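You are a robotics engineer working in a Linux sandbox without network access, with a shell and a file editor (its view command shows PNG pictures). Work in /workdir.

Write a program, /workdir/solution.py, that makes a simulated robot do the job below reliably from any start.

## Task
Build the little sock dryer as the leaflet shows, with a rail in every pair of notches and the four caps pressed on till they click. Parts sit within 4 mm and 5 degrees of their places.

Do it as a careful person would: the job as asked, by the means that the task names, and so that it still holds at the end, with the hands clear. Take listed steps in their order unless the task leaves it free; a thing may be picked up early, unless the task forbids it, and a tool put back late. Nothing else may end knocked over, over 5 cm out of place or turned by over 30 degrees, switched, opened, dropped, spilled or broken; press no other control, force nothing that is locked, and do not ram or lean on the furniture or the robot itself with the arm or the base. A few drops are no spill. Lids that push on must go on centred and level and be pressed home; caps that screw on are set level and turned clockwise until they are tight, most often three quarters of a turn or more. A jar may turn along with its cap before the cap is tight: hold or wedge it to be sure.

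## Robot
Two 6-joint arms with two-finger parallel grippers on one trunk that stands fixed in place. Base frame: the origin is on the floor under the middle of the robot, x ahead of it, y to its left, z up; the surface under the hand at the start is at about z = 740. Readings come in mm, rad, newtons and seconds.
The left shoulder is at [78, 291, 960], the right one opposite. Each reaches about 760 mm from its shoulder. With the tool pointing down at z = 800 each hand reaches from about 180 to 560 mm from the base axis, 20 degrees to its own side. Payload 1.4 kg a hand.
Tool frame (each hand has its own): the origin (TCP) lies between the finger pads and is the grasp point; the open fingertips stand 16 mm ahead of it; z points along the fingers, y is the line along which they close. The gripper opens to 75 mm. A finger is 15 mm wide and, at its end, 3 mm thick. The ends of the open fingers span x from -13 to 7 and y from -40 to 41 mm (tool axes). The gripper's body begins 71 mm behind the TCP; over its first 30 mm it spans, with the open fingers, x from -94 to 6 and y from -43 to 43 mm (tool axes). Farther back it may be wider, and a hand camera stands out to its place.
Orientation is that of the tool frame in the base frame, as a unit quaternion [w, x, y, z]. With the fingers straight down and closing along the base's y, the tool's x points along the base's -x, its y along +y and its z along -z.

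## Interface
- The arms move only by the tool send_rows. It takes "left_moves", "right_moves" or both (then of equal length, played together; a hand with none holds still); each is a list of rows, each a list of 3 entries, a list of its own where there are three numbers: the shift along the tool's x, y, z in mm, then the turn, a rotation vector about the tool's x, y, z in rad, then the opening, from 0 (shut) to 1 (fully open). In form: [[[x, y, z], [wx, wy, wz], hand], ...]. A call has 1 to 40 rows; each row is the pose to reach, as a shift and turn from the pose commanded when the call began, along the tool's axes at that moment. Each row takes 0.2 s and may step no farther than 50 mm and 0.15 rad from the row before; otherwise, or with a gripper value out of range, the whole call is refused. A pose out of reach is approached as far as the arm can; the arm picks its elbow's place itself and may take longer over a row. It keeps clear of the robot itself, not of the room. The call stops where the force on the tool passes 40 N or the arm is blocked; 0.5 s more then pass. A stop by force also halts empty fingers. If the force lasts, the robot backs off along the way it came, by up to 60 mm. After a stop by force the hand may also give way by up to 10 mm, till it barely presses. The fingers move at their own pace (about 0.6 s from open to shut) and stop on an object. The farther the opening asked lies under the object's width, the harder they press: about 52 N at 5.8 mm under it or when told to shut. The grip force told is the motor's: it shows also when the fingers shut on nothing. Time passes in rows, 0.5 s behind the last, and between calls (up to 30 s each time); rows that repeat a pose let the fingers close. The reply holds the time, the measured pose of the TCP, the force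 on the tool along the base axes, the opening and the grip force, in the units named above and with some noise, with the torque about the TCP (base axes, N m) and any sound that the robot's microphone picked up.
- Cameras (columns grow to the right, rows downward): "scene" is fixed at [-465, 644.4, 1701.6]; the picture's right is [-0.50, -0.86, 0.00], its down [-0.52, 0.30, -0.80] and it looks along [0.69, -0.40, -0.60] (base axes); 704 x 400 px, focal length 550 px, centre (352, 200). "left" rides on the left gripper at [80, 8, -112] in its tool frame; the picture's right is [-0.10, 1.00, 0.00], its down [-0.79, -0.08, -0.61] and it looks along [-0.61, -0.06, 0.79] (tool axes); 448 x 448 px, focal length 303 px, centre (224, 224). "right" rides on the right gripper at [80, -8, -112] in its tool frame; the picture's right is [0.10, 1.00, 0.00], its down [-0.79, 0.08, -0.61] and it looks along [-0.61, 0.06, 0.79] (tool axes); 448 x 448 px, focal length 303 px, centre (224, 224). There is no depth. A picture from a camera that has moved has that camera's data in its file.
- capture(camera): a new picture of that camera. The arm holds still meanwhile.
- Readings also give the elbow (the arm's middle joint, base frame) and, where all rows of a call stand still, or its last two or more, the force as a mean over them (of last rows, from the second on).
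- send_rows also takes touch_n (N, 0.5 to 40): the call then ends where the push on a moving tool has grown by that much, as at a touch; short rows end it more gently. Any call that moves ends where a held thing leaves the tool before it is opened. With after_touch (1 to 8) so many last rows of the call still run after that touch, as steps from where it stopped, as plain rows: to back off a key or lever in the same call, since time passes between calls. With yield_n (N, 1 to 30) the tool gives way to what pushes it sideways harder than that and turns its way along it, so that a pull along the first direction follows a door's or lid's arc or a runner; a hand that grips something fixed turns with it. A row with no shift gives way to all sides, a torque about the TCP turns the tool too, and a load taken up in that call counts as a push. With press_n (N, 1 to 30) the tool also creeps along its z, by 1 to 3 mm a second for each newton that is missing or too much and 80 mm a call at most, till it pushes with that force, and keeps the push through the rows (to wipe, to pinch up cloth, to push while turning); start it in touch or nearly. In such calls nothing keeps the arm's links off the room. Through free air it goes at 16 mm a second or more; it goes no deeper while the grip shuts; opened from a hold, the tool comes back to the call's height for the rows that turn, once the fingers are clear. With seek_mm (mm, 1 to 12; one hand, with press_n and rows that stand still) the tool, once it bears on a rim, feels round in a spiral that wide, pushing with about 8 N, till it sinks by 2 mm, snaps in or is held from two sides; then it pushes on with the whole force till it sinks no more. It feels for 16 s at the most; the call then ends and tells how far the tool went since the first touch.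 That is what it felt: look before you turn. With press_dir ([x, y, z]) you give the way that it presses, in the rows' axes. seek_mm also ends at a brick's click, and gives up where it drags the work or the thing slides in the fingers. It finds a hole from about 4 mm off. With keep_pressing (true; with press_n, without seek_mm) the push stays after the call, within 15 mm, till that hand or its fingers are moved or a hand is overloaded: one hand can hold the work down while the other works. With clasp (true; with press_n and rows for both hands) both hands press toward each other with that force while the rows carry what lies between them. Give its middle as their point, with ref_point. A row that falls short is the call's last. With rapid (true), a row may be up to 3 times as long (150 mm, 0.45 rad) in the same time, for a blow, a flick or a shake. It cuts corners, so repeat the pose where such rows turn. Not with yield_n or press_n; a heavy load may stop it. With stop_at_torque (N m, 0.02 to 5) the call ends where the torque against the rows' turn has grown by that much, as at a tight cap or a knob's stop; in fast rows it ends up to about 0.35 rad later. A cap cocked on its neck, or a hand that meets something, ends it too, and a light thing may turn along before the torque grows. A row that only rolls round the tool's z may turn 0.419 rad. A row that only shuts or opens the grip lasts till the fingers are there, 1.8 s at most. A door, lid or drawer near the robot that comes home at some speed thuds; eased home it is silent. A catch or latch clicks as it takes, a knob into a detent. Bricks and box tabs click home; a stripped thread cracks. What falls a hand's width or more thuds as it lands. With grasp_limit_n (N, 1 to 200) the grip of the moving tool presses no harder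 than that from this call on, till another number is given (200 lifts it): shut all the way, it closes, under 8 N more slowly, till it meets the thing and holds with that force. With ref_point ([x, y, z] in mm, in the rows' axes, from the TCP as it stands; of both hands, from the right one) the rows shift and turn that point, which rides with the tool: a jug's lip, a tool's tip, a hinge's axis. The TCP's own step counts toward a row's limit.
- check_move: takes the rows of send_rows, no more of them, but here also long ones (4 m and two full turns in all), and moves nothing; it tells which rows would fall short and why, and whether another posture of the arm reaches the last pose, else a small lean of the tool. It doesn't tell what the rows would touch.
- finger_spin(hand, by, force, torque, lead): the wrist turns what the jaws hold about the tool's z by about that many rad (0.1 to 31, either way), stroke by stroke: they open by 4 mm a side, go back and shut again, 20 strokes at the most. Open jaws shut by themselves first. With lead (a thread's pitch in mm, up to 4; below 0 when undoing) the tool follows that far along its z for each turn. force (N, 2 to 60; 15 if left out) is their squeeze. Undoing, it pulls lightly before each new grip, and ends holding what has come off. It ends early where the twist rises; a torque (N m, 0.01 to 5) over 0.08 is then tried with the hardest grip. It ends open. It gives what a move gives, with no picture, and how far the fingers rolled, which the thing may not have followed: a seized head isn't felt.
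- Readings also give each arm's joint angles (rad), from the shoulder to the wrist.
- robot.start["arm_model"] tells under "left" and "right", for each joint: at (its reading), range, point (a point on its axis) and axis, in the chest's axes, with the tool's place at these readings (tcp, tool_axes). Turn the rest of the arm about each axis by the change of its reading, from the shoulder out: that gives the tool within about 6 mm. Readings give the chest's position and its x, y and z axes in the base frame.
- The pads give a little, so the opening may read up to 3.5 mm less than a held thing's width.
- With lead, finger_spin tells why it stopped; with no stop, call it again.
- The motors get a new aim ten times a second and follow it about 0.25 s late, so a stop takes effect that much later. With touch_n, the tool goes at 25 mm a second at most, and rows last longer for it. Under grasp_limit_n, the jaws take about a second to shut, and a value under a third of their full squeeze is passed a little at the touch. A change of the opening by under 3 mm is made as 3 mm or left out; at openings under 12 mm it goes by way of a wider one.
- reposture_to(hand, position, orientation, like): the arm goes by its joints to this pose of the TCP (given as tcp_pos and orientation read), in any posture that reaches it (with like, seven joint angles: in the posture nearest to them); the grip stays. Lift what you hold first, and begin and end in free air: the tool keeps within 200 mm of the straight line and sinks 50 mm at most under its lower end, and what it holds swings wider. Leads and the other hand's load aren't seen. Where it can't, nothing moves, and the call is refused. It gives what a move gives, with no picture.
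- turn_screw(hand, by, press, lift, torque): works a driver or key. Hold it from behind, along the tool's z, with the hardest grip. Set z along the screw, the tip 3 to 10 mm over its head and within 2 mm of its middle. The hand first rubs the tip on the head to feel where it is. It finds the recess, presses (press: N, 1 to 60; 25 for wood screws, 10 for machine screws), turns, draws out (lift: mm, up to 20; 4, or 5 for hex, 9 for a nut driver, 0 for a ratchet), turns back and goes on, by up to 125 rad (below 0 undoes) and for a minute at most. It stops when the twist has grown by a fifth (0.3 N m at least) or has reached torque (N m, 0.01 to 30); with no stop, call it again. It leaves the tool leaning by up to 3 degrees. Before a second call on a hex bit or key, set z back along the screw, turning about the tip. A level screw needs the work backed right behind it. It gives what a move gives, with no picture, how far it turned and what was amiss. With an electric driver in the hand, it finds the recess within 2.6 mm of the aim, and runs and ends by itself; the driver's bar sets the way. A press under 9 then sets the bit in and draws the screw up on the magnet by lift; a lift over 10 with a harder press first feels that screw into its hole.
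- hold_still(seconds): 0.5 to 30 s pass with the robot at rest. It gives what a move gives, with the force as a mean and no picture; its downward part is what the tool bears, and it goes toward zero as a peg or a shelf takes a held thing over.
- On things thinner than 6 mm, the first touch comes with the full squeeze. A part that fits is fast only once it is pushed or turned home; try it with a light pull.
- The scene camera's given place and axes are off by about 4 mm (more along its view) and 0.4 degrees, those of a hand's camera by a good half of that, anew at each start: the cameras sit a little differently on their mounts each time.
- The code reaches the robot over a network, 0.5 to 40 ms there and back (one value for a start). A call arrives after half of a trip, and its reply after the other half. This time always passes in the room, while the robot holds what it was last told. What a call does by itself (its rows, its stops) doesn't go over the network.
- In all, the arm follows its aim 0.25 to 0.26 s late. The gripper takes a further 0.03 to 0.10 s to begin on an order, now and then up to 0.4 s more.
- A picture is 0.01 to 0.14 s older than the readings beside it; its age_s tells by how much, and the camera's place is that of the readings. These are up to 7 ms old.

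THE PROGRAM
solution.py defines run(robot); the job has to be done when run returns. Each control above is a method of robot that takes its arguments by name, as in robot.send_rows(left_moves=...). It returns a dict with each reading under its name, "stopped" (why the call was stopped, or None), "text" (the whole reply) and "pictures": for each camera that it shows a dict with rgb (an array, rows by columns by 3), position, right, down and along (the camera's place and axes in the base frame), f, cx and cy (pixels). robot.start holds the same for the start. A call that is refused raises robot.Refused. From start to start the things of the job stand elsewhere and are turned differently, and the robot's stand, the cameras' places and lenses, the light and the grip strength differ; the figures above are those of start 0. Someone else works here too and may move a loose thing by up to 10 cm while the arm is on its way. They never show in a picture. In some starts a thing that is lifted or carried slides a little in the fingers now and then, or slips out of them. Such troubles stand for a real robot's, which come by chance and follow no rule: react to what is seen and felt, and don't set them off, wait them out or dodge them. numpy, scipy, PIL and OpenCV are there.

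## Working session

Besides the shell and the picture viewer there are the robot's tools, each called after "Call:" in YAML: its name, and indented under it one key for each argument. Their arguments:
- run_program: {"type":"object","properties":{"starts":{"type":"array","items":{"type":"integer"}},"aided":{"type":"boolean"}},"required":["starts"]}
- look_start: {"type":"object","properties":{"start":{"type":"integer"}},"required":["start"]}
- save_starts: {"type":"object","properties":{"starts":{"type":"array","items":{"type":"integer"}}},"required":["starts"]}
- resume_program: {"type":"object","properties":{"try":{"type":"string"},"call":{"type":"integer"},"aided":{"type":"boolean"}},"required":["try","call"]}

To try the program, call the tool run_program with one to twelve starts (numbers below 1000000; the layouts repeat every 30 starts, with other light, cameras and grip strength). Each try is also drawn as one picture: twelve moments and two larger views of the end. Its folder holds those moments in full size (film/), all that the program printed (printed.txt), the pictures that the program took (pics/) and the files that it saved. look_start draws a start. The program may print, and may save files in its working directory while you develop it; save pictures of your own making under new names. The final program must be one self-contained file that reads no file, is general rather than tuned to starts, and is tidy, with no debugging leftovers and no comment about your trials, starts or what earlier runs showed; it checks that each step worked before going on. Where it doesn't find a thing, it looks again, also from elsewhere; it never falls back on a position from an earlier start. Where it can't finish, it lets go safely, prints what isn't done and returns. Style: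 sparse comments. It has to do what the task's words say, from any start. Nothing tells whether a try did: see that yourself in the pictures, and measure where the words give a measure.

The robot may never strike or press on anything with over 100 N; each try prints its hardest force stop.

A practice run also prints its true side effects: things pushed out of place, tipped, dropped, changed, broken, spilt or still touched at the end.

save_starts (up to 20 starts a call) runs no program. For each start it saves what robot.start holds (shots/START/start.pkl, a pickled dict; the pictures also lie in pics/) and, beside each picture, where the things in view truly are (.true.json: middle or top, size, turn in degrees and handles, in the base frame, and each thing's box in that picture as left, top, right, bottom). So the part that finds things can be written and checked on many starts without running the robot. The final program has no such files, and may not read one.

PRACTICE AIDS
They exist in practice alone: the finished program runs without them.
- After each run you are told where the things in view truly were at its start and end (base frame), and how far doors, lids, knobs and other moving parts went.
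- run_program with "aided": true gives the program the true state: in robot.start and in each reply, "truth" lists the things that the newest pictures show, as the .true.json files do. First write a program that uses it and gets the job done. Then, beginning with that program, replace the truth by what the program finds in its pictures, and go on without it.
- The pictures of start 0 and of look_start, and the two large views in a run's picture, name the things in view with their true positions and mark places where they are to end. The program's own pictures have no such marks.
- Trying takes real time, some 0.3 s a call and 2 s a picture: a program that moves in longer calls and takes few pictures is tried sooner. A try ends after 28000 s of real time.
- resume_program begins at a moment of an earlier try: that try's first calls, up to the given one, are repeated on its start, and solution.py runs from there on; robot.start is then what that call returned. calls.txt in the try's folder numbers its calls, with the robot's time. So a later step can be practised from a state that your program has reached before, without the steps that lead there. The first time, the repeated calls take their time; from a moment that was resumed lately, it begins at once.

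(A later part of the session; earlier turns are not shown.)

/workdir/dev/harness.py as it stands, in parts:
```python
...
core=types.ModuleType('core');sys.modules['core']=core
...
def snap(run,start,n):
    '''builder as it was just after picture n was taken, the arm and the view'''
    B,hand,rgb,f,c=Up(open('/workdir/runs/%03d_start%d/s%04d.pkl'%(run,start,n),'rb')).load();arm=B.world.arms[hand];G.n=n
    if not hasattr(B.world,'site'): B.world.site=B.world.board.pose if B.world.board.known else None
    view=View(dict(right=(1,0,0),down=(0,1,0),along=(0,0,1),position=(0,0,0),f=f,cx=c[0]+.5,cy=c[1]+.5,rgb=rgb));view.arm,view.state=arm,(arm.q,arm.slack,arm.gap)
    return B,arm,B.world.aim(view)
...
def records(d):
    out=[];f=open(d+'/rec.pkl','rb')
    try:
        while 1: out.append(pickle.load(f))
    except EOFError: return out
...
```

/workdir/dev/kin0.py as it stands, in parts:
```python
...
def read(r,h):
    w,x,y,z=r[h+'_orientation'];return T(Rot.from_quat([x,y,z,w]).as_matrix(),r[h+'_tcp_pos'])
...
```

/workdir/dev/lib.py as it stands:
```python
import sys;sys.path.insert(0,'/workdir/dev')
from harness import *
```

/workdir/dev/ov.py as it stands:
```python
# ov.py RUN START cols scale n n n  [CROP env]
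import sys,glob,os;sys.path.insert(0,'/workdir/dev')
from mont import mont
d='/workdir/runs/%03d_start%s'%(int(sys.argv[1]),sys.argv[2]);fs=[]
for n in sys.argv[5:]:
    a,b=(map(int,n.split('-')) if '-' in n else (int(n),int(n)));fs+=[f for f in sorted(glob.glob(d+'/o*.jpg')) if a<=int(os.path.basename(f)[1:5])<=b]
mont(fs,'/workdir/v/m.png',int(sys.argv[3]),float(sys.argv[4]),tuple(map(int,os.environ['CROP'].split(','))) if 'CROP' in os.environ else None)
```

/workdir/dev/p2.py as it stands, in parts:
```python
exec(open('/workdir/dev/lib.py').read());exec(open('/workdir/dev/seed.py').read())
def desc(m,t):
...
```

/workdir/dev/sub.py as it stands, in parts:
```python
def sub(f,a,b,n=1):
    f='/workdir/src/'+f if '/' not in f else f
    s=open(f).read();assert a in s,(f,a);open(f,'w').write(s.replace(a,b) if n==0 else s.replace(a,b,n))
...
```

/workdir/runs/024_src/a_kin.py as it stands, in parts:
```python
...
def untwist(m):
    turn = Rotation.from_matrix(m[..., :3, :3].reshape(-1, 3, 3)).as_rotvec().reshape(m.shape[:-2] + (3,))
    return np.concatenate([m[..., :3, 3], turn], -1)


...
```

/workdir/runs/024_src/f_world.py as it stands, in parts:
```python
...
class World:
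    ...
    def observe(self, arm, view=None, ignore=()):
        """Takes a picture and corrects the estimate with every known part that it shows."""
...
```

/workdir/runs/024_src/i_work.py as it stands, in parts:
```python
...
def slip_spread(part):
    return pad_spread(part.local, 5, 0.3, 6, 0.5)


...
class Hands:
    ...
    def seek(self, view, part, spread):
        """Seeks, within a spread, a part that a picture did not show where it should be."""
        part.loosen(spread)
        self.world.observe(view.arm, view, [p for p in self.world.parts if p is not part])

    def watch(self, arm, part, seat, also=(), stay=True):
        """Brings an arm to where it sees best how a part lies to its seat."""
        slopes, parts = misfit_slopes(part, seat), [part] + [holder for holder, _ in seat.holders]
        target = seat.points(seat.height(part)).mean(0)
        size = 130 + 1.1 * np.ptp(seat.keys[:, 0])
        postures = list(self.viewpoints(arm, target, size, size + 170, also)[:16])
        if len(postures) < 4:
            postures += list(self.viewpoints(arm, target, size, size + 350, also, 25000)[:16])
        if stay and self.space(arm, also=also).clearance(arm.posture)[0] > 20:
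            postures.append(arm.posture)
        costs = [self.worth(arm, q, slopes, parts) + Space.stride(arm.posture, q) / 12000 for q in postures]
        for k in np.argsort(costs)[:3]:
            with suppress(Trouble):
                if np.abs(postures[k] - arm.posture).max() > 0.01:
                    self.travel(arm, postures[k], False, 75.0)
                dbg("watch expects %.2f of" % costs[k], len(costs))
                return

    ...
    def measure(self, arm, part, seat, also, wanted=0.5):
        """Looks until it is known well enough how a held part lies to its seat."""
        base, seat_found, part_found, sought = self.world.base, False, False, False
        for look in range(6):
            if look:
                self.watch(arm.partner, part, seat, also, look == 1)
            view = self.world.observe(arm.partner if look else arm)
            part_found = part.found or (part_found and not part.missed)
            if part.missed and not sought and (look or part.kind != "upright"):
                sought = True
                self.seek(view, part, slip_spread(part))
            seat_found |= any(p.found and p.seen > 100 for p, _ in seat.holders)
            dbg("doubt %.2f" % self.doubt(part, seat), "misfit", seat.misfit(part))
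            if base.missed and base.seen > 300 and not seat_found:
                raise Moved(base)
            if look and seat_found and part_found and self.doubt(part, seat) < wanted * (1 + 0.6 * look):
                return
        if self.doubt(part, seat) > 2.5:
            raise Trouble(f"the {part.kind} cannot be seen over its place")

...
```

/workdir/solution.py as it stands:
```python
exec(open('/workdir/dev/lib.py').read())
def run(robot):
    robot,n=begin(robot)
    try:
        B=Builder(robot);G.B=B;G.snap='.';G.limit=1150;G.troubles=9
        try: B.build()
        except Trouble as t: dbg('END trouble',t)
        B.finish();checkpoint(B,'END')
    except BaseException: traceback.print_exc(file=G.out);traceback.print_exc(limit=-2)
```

View /workdir/runs/024_start144/film.png

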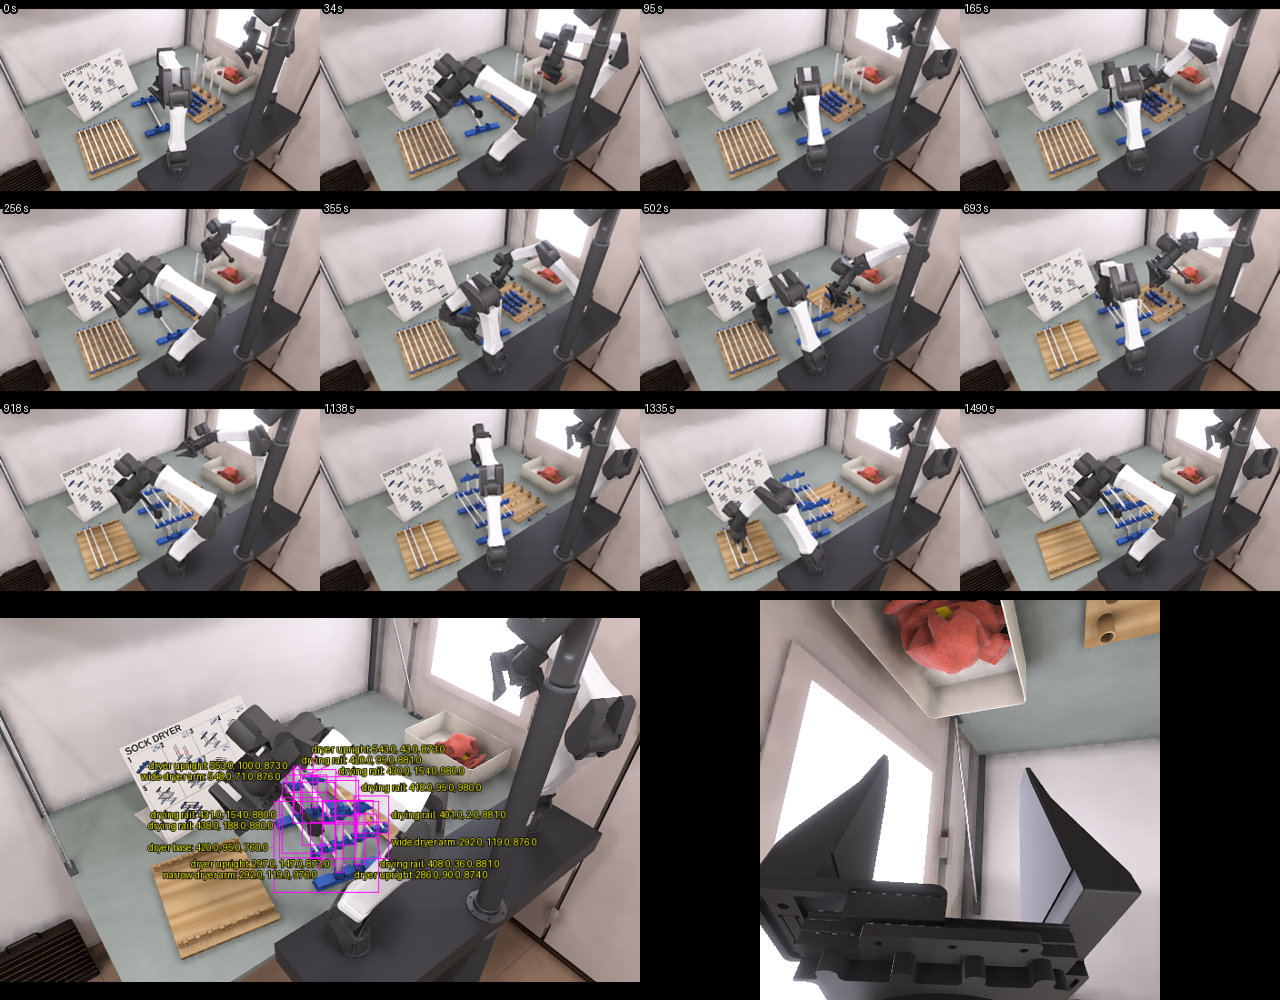

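```bash
cd /workdir && python3 - <<'E'
exec(open('dev/lib.py').read())
for s in (133,144,129,121,124,126,128,134,135,146):
    last=None
    for r in records('runs/024_start%d'%s):
        last=r
    r=last[3]
    print(s,last[1],r['left_tcp_pos'],r['right_tcp_pos'],r['left_finger_gap'],r['right_finger_gap'])
E
```

```text
133 send_rows [260.0, 395.4, 1117.3] [270.8, -399.1, 1120.8] 74.9 74.9
144 send_rows [264.2, 399.4, 1122.7] [264.4, -397.6, 1122.0] 74.9 74.9
129 send_rows [258.6, 391.5, 1114.6] [267.9, -400.9, 1122.5] 74.7 75.1
121 send_rows [261.8, 403.3, 1123.2] [269.6, -393.9, 1117.8] 74.9 74.9
124 send_rows [253.4, 400.9, 1115.8] [265.2, -384.4, 1111.4] 74.9 74.4
126 send_rows [265.4, 405.7, 1125.9] [272.8, -395.4, 1122.1] 74.5 75.1
128 send_rows [266.3, 398.7, 1120.6] [275.5, -396.1, 1123.5] 74.9 74.5
134 send_rows [256.0, 405.9, 1119.2] [276.7, -394.4, 1126.0] 74.9 74.5
135 send_rows [263.8, 399.9, 1125.9] [263.2, -399.3, 1113.7] 74.5 74.8
146 send_rows [270.9, 393.7, 1125.3] [262.2, -398.9, 1115.8] 75.0 75.0
```

```bash
cd /workdir && X="see " W=170 dev/lg 024 124 566 612; echo; X="see " W=170 dev/lg 024 128 474 550
```

```text
[568] doubt 1.14 misfit [ 0.9 -1. 27.8 0. -0.2 -0.4]
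[569] doubt 1.14 misfit [ 0.8 -1.2 27.8 0. -0.2 -0.4]
[570] doubt 1.14 misfit [ 0.8 -1.2 27.8 0. -0.2 -0.4]
[571] doubt 1.14 misfit [ 0.9 -1.3 27.8 0. -0.2 -0.3]
[572] doubt 1.14 misfit [ 0.9 -1.3 27.7 0. -0.2 -0.3]
[573] doubt 1.14 misfit [ 0.9 -1.3 27.7 0. -0.1 -0.3]
[574] settle 0.76 [-0.1 -0.6 15.5 0. 0.2 -0.1]
[575] push to 3.5 F 0 [-0.2 -1.2 4. 0. -0.3 -0.1] f [0.4 1.6 1.3]
[576] push to 1.0 F 0 [-0.3 -0.8 2.3 -0. -0.1 -0.2] f [ 1.1 -0.6 1.7]
[577] push to 1.0 F 8 [ 0.3 -1.3 0.7 0. 0.1 -0.2] f [0.4 2. 8.7]
[578] push to -0.3 F 11 [-0.5 -0.8 -1. 0. -0.1 -0.3] f [ 0. 2.3 11.9]
[579] REPLY right hand out of reach, approached as far as the arm can row 5 (row 5: the arm would meet the robot's body; short by 6.0 mm and 0.017 rad)
[581] REPLY right hand out of reach, approached as far as the arm can row 6 (row 6: the arm would meet the robot's body; short by 6.0 mm and 0.017 rad)
[583] REPLY right hand out of reach, approached as far as the arm can row 5 (row 5: the arm would meet the robot's body; short by 22.0 mm and 0.07 rad)
[588] examine 4.61 [ 0. 0. -0. -0. 0. -0.] [-0.]
[589] examine 2.18 [ 0.9 0.6 0.9 -0. 0.7 -0.8] [0.9]
[590] examine 2.18 [ 0.9 0.6 0.9 -0. 0.7 -0.8] [0.9]
[591] travel right 12 clear 17
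[592] watch expects 0.69 of 16
[593] examine 0.55 [ 0.1 -0.7 1.3 -0. 0.7 -0.9] [1.3]
[593] TROUBLE the cap is not home
[593] MOVE left ca2 cost 9.2 w 17 tilt 11>10 at [ 4.1 1.1 20.4] to [272. 211.2 989.5]
[594] travel right 2 clear 40
[595] travel left 2 clear 31
[599] take at [-0. -0. 0.2 -0.2 0.3 0.2]
[600] gap 15.9 16.8
[601] push to 0.3 F 8 [-0.7 -0.1 1.1 -0. -0.1 -0.7] f [-2. 0. 7.]
[602] push to 0.1 F 11 [-1.4 -0.6 0.5 -0. 0.3 -0.4] f [ 0.7 -1. 14.6]
[603] REPLY heard snap
[603] push to -0.5 F 14 [-0.7 -0.3 -0.6 -0. 0.3 -0.3] f [ 0.5 -0.6 15.9]
[606] CHECKPOINT cap clock 1273 real 1382 cpu 177
[606] MOVE left ca0 RELAY cost 28.3 w 17 tilt 30>35 at [-2.8 0. -1.9] to [487.8 331.4 755.6]
[606] travel left 4 clear 22

[475] take at [ 0.7 -0.4 -0.4 -0. -0. 0.1]
[476] gap 15.7 16.8
[477] travel right 7 clear 14
[481] doubt 4.27 misfit [-1. -3.1 14.9 -0. -2.4 9.1]
[481] travel left 2 clear 40
[482] watch expects 1.03 of 17
[483] doubt 4.27 misfit [-1. -3.1 14.9 -0. -2.4 9.1]
[483] travel left 2 clear 40
[484] watch expects 0.95 of 16
[485] doubt 4.26 misfit [-1. -3.1 14.9 -0. -2.3 9. ]
[485] travel left 2 clear 40
[486] watch expects 0.92 of 16
[487] doubt 4.26 misfit [-1. -3.1 14.9 -0. -2.3 9. ]
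[487] travel left 2 clear 40
[488] watch expects 0.93 of 16
[489] doubt 4.26 misfit [-1. -3.2 14.9 -0. -2.3 9.1]
[489] travel left 2 clear 40
[490] watch expects 0.88 of 16
[491] doubt 4.26 misfit [-1. -3.1 14.9 -0. -2.3 9. ]
[491] TROUBLE the cap cannot be seen over its place
[491] travel left 2 clear 40
[492] travel right 5 clear 7
[495] doubt 4.50 misfit [ 1.6 -1.5 25.8 0. 0.3 -0.7]
[495] travel left 2 clear 30
[496] watch expects 1.01 of 17
[497] doubt 4.37 misfit [ 1.6 -1.6 25.8 0. 0.3 -0.7]
[497] travel left 2 clear 34
[498] watch expects 0.91 of 16
[499] doubt 4.36 misfit [ 1.6 -1.6 25.7 0. 0.3 -0.7]
[499] travel left 2 clear 32
[500] watch expects 0.89 of 16
[501] doubt 4.36 misfit [ 1.6 -1.7 25.7 0. 0.3 -0.7]
[501] travel left 2 clear 36
[502] watch expects 0.88 of 16
[503] doubt 4.36 misfit [ 1.6 -1.7 25.7 0. 0.3 -0.7]
[503] travel left 2 clear 40
[504] watch expects 0.91 of 16
[505] doubt 4.36 misfit [ 1.6 -1.7 25.7 0. 0.3 -0.7]
[506] TROUBLE the cap cannot be seen over its place
[506] travel left 2 clear 40
[507] travel right 2 clear 26
[510] doubt 4.32 misfit [ 0.8 0.6 25.9 -0. -0.1 -0.2]
[510] travel left 2 clear 40
[511] watch expects 1.01 of 17
[512] doubt 4.19 misfit [ 0.8 0.4 25.8 -0. -0.1 -0.2]
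[512] travel left 2 clear 31
[513] watch expects 0.90 of 16
[514] doubt 4.18 misfit [ 0.8 0.5 25.8 -0. -0.1 -0.2]
[514] travel left 2 clear 34
[515] watch expects 0.86 of 16
[516] doubt 4.18 misfit [ 0.8 0.5 25.9 -0. -0.1 -0.2]
[516] travel left 2 clear 38
[517] watch expects 0.87 of 16
[518] doubt 0.83 misfit [ 2.6 7.9 27.2 -0. -1. 3.3]
[520] settle 0.79 [ 0.1 -0.7 14.5 -0. 0.1 -0.3]
[521] push to 2.5 F 0 [-0. -0.6 4.2 -0. 0.1 -0.1] f [2.7 1.5 2.3]
[522] push to 1.0 F 0 [ 0. -0.5 1.8 -0. 0.1 -0.2] f [3. 1.6 2.1]
[523] push to 0.8 F 8 [ 0.6 1.8 -2.4 -0. -0.1 0.6] f [2.3 0. 7.7]
[524] push to -3.4 F 11 [ 0.2 -0.3 -4.7 -0. 0.2 -0. ] f [ 2. 1.1 13.4]
[525] STOPPED stopped in row 7 (right hand): the arm was blocked; the commanded pose is now the measured one
[525] REPLY stopped in row 7 (right hand) the arm was blocked; the commanded pose is now the measured one
[527] STOPPED stopped in row 8 (right hand): the arm was blocked; the commanded pose is now the measured one
[527] REPLY stopped in row 8 (right hand) the arm was blocked; the commanded pose is now the measured one
[529] STOPPED stopped in row 10 (right hand): the arm was blocked; the commanded pose is now the measured one
[529] REPLY stopped in row 10 (right hand) the arm was blocked; the commanded pose is now the measured one
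[534] examine 2.67 [-0.6 0.2 1.1 0. 0. -0. ] [1.1]
[535] examine 0.73 [-0.5 0.1 1.5 0. 0.1 0.4] [1.5]
[535] TROUBLE the cap is not home
[535] MOVE right ca0 cost 36.1 w 17 tilt 80>80 at [ 9.9 2.7 10.3] to [546.6 -24. 989.7]
[535] travel left 2 clear 40
[537] travel right 8 clear 27
[541] take at [-0.4 -0.5 -2.1 -0.3 0.1 -0.2]
[542] gap 16.1 16.8
[543] push to 1.0 F 8 [ 1.4 -0.7 -0.8 0. -0.4 0.7] f [-1.3 -3.1 4.5]
[544] push to -1.8 F 11 [ 0.7 -1.7 -2.6 0. -0. -0.4] f [ 0. 1. 11.3]
[545] REPLY heard snap
[545] push to -3.6 F 14 [-0.4 0.5 -6.1 -0. 0.2 0. ] f [-1.3 -2. 15.4]
[548] CHECKPOINT cap clock 1246 real 1365 cpu 199
[548] MOVE left ca2 cost 3.9 w 17 tilt 21>20 at [ 4.1 4.1 19.5] to [351.2 146.4 989.4]
[549] travel right 6 clear 26
[550] travel left 5 clear 26
```

```bash
cd /workdir && awk -F'[][]' '$2>=470 && $2<=520' runs/024_start128/log.txt | grep -a " see " | grep -aoE "^\[[0-9]+\] see [lr]|ca0:[0-9./]+" | tr '\n' ' '; echo; python3 dev/ov.py 024 128 3 0.5 481 483 485 487 489 518 2>&1 | tail -1
```

```text
[470] see r [470] see r [470] see r [470] see r [473] see r ca0:0.99/112 [481] see r ca0:0.26/78 [481] see r ca0:0.73/63 [483] see l ca0:0.47/36 [485] see l ca0:0.35/38 [487] see l ca0:0.24/49 [489] see l ca0:0.30/42 [491] see l ca0:0.23/48 [495] see r ca0:0.77/63 [497] see l ca0:0.45/36 [499] see l ca0:0.30/44 [501] see l ca0:0.40/47 [503] see l ca0:0.34/41 [505] see l ca0:0.32/43 [510] see r ca0:0.74/66 [512] see l ca0:0.47/38 [514] see l ca0:0.44/39 [516] see l ca0:0.41/44 [518] see l ca0:0.64/43 
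```

View /workdir/v/m.png

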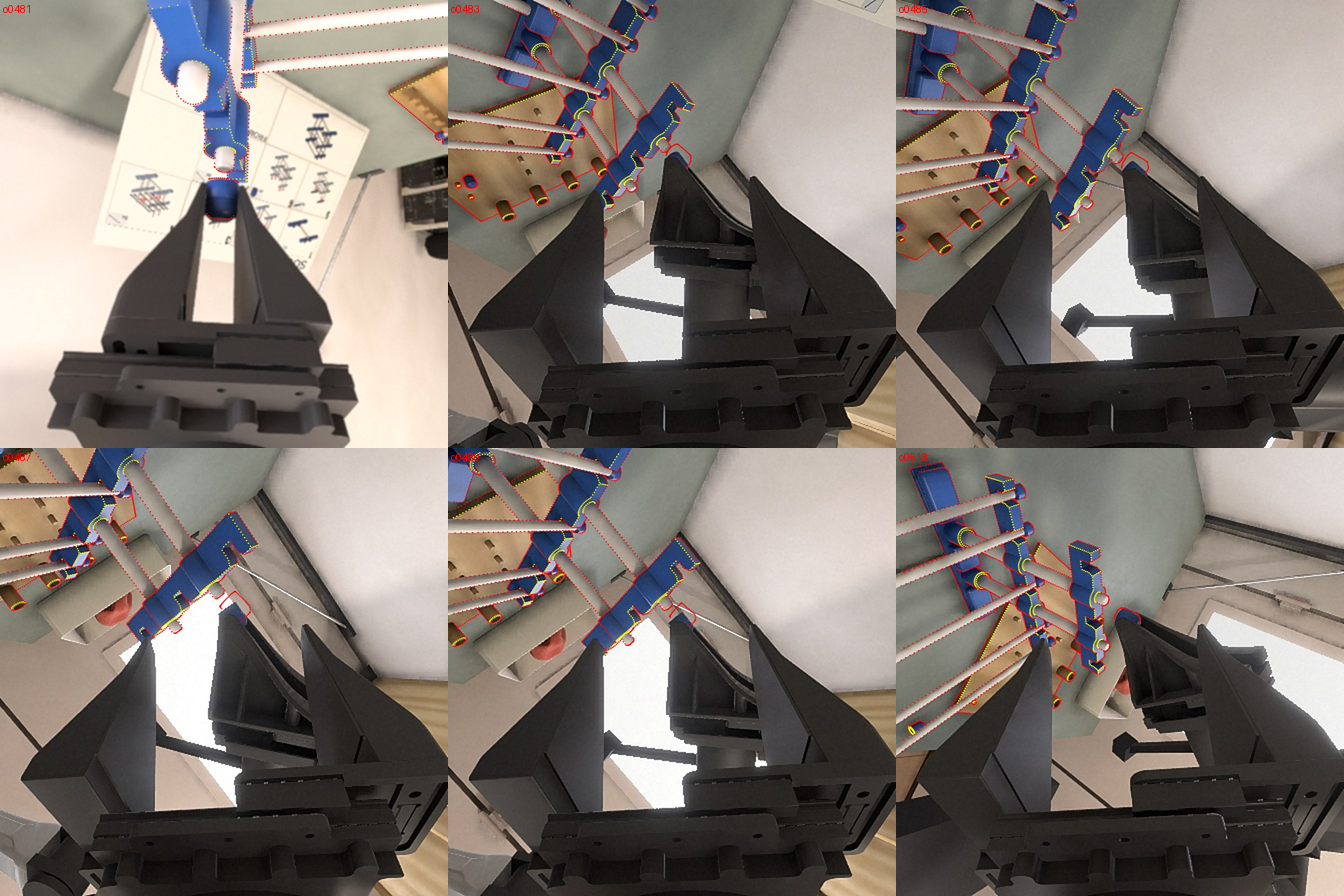

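```bash
cd /workdir && sed -n 60,110p dev/harness.py | cut -c1-220; ls runs/024_start128/s04[78]*; grep -n "def align" -A32 src/d_view.py
```

```text
def restore(f):
    state,G.n,core.RNG.bit_generator.state=Up(open(f,'rb')).load();return state
def begin(robot):
    Proxy.real=robot;Proxy.rec=open('rec.pkl','wb');pickle.dump((0,'start',{},robot.start),Proxy.rec);G.out=open('log.txt','w');G.save=True
    return Proxy(),int(re.search(r'start(\d+)',os.getcwd()).group(1))
_picture=World.picture
def _snap(self,arm):
    view=_picture(self,arm)
    if G.snap and G.B is not None: Pk(open(G.snap+'/s%04d.pkl'%G.n,'wb')).dump((G.B,arm.hand,view.rgb,view.f,view.centre))
    return view
World.picture=_snap;G.snap=None;G.B=None
def snap(run,start,n):
    '''builder as it was just after picture n was taken, the arm and the view'''
    B,hand,rgb,f,c=Up(open('/workdir/runs/%03d_start%d/s%04d.pkl'%(run,start,n),'rb')).load();arm=B.world.arms[hand];G.n=n
    if not hasattr(B.world,'site'): B.world.site=B.world.board.pose if B.world.board.known else None
    view=View(dict(right=(1,0,0),down=(0,1,0),along=(0,0,1),position=(0,0,0),f=f,cx=c[0]+.5,cy=c[1]+.5,rgb=rgb));view.arm,view.state=arm,(arm.q,arm.slack,arm.gap)
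    return B,arm,B.world.aim(view)
def snaps(run,start): return sorted(int(f[-8:-4]) for f in glob.glob('/workdir/runs/%03d_start%d/s[0-9]*.pkl'%(run,start)))
def records(d):
    out=[];f=open(d+'/rec.pkl','rb')
    try:
        while 1: out.append(pickle.load(f))
    except EOFError: return out
exec(open('/workdir/dev/seed.py').read())

def _misfit(self,part):
    h=self.height(part);pose=inv(self.pose(h))@part.pose;o=apply(pose,self.keys.mean(0))-self.keys.mean(0)
    return np.array([o[0],o[1],h,wrap(heading(pose),PI)*(len(self.keys)==2)/DEG,-np.arcsin(pose[2,0])/DEG,np.arcsin(pose[2,1])/DEG*(self.kind!='rail')])
Seat.misfit=_misfit
runs/024_start128/s0470.pkl
runs/024_start128/s0473.pkl
runs/024_start128/s0481.pkl
runs/024_start128/s0483.pkl
runs/024_start128/s0485.pkl
runs/024_start128/s0487.pkl
runs/024_start128/s0489.pkl
187:def align(shape, pose, cov, views, scene, count=500):
188-    """Coarse search for the world pose at which the silhouette has most contrast in the views."""
189-    guess, prior = pose, np.linalg.inv(cov + 1e-10 * np.eye(6))
190-    for level in range(7):
191-        if level in (0, 2, 4):
192-            outlines = [v.outlines([(pose, shape)], scene + [(pose, shape)], 120)[0] for v in views]
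193-            outlines = [o for o in outlines if o.length > 15]
194-        if not outlines:
195-            break
196-        spreads = [o.spread(inv(o.view.pose) @ pose, cov) for o in outlines]
197-        if max(spreads) < 0.7:
198-            break
199-        poses = pose @ twist(draw(cov, count) * np.linspace(0, 1.4, count)[:, None] ** 0.3)
200-        blurs = [min((0.8, 1.5, 2.5, 4, 6), key=lambda b: abs(b - s / 3.5)) for s in spreads]
201-        scores = sum(o.contrast(inv(o.view.pose) @ poses, cov, b) for o, b in zip(outlines, blurs))
202-        moves = untwist(inv(guess) @ poses)
203-        pose = poses[np.argmax(scores - 0.008 * max(scores.max(), 0) * np.minimum(((moves @ prior) * moves).sum(1), 25))]
204-        cov = cov * 0.22
205-    return pose
206-
207-
208-def fit(shape, guess, cov, views, scene, count=500):
209-    """Pose of one shape from several views of known pose: pose, share and length of the outline that is matched."""
210-    pose = align(shape, guess, cov, views, scene, count)
211-    prior = np.linalg.inv(cov + 1e-10 * np.eye(6))
212-    for step, reach in enumerate((4, 3, 3, 2, 2, 2)):
213-        if step in (0, 3):
214-            outlines = [v.outlines([(pose, shape)], scene + [(pose, shape)], 150)[0] for v in views]
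215-            outlines = [o for o in outlines if o.length > 15]
216-            if not outlines:
217-                return pose, 0.0, 0.0
218-        info, pull = map(sum, zip(*[o.evidence(inv(o.view.pose) @ pose, reach) for o in outlines]))
219-        pose = pose @ twist(np.linalg.solve(info + prior, pull + prior @ untwist(inv(pose) @ guess)))
```

```bash
cd /workdir && cat > dev/t30.py <<'E'
exec(open('/workdir/dev/lib.py').read())
core.dbg_view=lambda *a:None
B,arm,view=snap(24,128,481);part=B.move.part;held=part.local.copy()
B2,_,_=snap(24,128,523) if 0 else snap(24,128,518)
print('grip',held[:3,3],'wrong',B2.move.part.local[:3,3])
for n in (481,483,485,487,489,491):
    for rep in range(3):
        B,arm,view=snap(24,128,n);part=B.move.part;W=B.world
        W.observe(arm,view);m0=part.match
        part.put(part.parent,held,slip_spread(part)) 
        W.observe(arm,view,[p for p in W.parts if p is not part])
        print(n,arm.hand,'%.2f'%m0,'-> %.2f/%d'%(part.match or 0,part.seen),part.local[:3,3],untwist(inv(held)@part.local)[3:]*57)
E
python3 dev/t30.py
```

```text
grip [ 4.3  0.  19.1] wrong [ 1.9  0.4 24.6]
481 right 0.20 -> 0.72/63 [ 2.7  0.  23.7] [ 7.8 -2.1  0. ]
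481 right 0.21 -> 0.72/63 [ 2.6  0.  23.8] [ 7.7 -2.1  0. ]
481 right 0.25 -> 0.75/63 [ 2.4  0.  23.9] [ 7.5 -2.   0. ]
483 left 0.44 -> 0.93/34 [ 3.4 -0.  18.4] [-2.1  0.6 -0. ]
483 left 0.41 -> 0.93/34 [ 3.4 -0.  18.4] [-2.1  0.6 -0. ]
483 left 0.41 -> 0.93/34 [ 3.4 -0.  18.4] [-2.1  0.6 -0. ]
485 left 0.35 -> 0.91/34 [ 3.4 -0.  18. ] [-1.5  0.4 -0. ]
485 left 0.35 -> 0.91/34 [ 3.4 -0.  18. ] [-1.5  0.4 -0. ]
485 left 0.35 -> 0.91/34 [ 3.4 -0.  18. ] [-1.5  0.4 -0. ]
487 left 0.23 -> 1.00/43 [ 3.2 -0.  17.3] [-0.5  0.1 -0. ]
487 left 0.21 -> 1.00/43 [ 3.2 -0.  17.3] [-0.5  0.1 -0. ]
487 left 0.21 -> 1.00/43 [ 3.2 -0.  17.3] [-0.5  0.1 -0. ]
489 left 0.30 -> 1.00/34 [ 3.  -0.  17.4] [-2.2  0.6 -0. ]
489 left 0.30 -> 1.00/34 [ 3.  -0.  17.4] [-2.2  0.6 -0. ]
489 left 0.30 -> 1.00/34 [ 3.  -0.  17.4] [-2.2  0.6 -0. ]
491 left 0.23 -> 1.00/37 [ 3.1 -0.  17.1] [-2.   0.5 -0. ]
491 left 0.23 -> 1.00/37 [ 3.1 -0.  17.1] [-1.9  0.5 -0. ]
491 left 0.20 -> 1.00/37 [ 3.1 -0.  17.1] [-2.   0.5 -0. ]
```

```bash
cd /workdir && python3 - <<'E'
exec(open('dev/sub.py').read())
sub('src/i_work.py','''    def watch(self, arm, part, seat, also=(), stay=True):''','''    def seek_from(self, view, part, local):
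        """Seeks a held part round another place in the hand; if it is not there either, the former one stands."""
        former = part.local, self.estimate.cov[part.slot, part.slot].copy()
        part.put(part.parent, local, 0)
        self.seek(view, part, slip_spread(part))
        if not part.found:
            part.put(part.parent, *former)

    def watch(self, arm, part, seat, also=(), stay=True):''')
sub('src/i_work.py','''        base, seat_found, part_found, sought = self.world.base, False, False, False
''','''        base, held, seat_found, part_found, sought = self.world.base, part.local, False, False, False
''')
sub('src/i_work.py','''                self.seek(view, part, slip_spread(part))
            seat_found''','''                self.seek(view, part, slip_spread(part))
            elif sought and look % 2 == 0 and not part_found:
                self.seek_from(view, part, held)
            seat_found''')
E
X="see |travel" W=170 dev/lg 024 144 366 425; echo; X="see |travel" W=170 dev/lg 024 126 80 104
```

```text
[366] NOTE audit [4, 4, 4, 4, 4] [0.7 1.2 0.6 0.6 0.9]
[366] CHECKPOINT narrow clock 733 real 837 cpu 117
[366] MOVE left na0 cost 12.7 w 10 tilt 45>45 at [-69.2 10.3 28.6] to [549. 69.3 963.1]
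[376] take at [-0.1 -1.4 -8. 0.6 -1.1 0.5]
[377] gap 0.0 9.6
[379] TROUBLE the narrow was not gripped
[388] guess narrow 0.94/1215 [ 446.4 -206.9 763.9] [-0. 0. 1.] yaw 3
[388] guess narrow 0.94/1215 [ 446.4 -206.9 763.9] [-0. 0. 1.] yaw 3
[388] guess narrow 0.95/1220 [ 446.4 -206.8 763.8] [-0. 0. 1.] yaw 3
[388] guess narrow 0.25/283 [ 450.5 -203.2 759.9] [ 0. 1. -0.2] yaw 2
[388] guess narrow 0.77/839 [ 446.3 -206.5 763.3] [ 0. 0. -1.] yaw -177
[388] guess narrow 0.94/1213 [ 446.4 -206.9 763.9] [-0. 0. 1.] yaw 3
[388] guess narrow 0.80/985 [ 446.3 -206.7 763.7] [-0. -0. -1.] yaw 3
[388] MOVE left na1 cost 12.8 w 10 tilt 46>45 at [-69.2 10.3 28.6] to [549.1 69.3 963.2]
[398] take at [-2. -4.7 -5.3 0. -0.5 -0.4]
[399] gap 0.0 9.6
[401] TROUBLE the narrow was not gripped
[409] guess narrow 0.93/1120 [ 446.3 -164.1 763.8] [-0. 0. 1.] yaw 3
[409] guess narrow 0.93/1120 [ 446.3 -164.1 763.8] [-0. 0. 1.] yaw 3
[409] guess narrow 0.93/1102 [ 446.3 -164.2 763.9] [-0. -0. 1.] yaw -177
[409] guess narrow 0.37/457 [ 446.8 -170. 769.1] [-0. 1. -0.1] yaw 3
[409] guess narrow 0.77/873 [ 446.3 -164.1 763.8] [ 0. -0. -1.] yaw 2
[409] guess narrow 0.93/1118 [ 446.3 -164.1 763.8] [-0. 0. 1.] yaw 3
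[409] guess narrow 0.78/874 [ 446.3 -164.1 763.7] [-0. -0. -1.] yaw 3
[409] MOVE left na0 cost 17.5 w 10 tilt 51>52 at [-69.2 11. 30.4] to [549.1 69.4 963.2]
[418] take at [-0.8 -0.3 -0.5 0.2 0.1 0.2]
[419] gap 8.6 9.6
[423] doubt 0.68 misfit [-1.5 1.5 51.7 0.1 0.7 -0.6]
[424] watch expects 0.58 of 17
[425] doubt 0.40 misfit [-1.2 1.1 51.7 0.1 0.8 -0.5]

[80] push to -1.5 F 0 [ 0.4 1.1 -1.1 0. -0.3 0.3] f [-0.4 0.4 1.5]
[84] examine 2.52 [-2.6 -0.1 0. 0. 2.7 0.1] [0.]
[85] examine 0.66 [-2.6 0.4 -0.1 0. 2.7 0.3] [-0.1]
[85] CHECKPOINT upright clock 216 real 266 cpu 49
[85] MOVE right up1 cost 3.2 w 13 tilt 50>50 at [ -0. -3.1 197.4] to [587. 2.9 748.1]
[89] TROUBLE the upright is not where it was
[96] guess upright 0.93/738 [ 451.1 -326.9 877.3] [-0. -0. 1.] yaw -0
[96] guess upright 0.93/738 [ 451.1 -326.9 877.4] [-0. -0. 1.] yaw -0
[96] guess upright 0.46/418 [ 473.6 -368.9 744.5] [-1. -0. -0.] yaw 4
[96] guess upright 0.93/739 [ 451. -326.9 877.4] [-0. -0. 1.] yaw -0
[96] guess upright 0.49/415 [ 451.7 -327.8 877.1] [-0. 0. -1.] yaw -1
[96] MOVE right up2 cost 4.0 w 13 tilt 50>50 at [ -0. -3.1 197.4] to [586.9 2.5 748. ]
[102] take at [-0.7 -0.5 -3. 0.1 0.5 -0.3]
[103] gap 11.7 13
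```

```bash
cd /workdir && timeout 400 python3 dev/fake.py 3 2>&1 | tail -2; rm -rf runs/025_src; cp -r src runs/025_src; df -h /workdir | tail -1; du -sh runs
```

```text
Not in place: 2 x narrow arm
Not in place: 4 x cap
/dev/vda        252G   28G   54G  35% /
26G	runs
```

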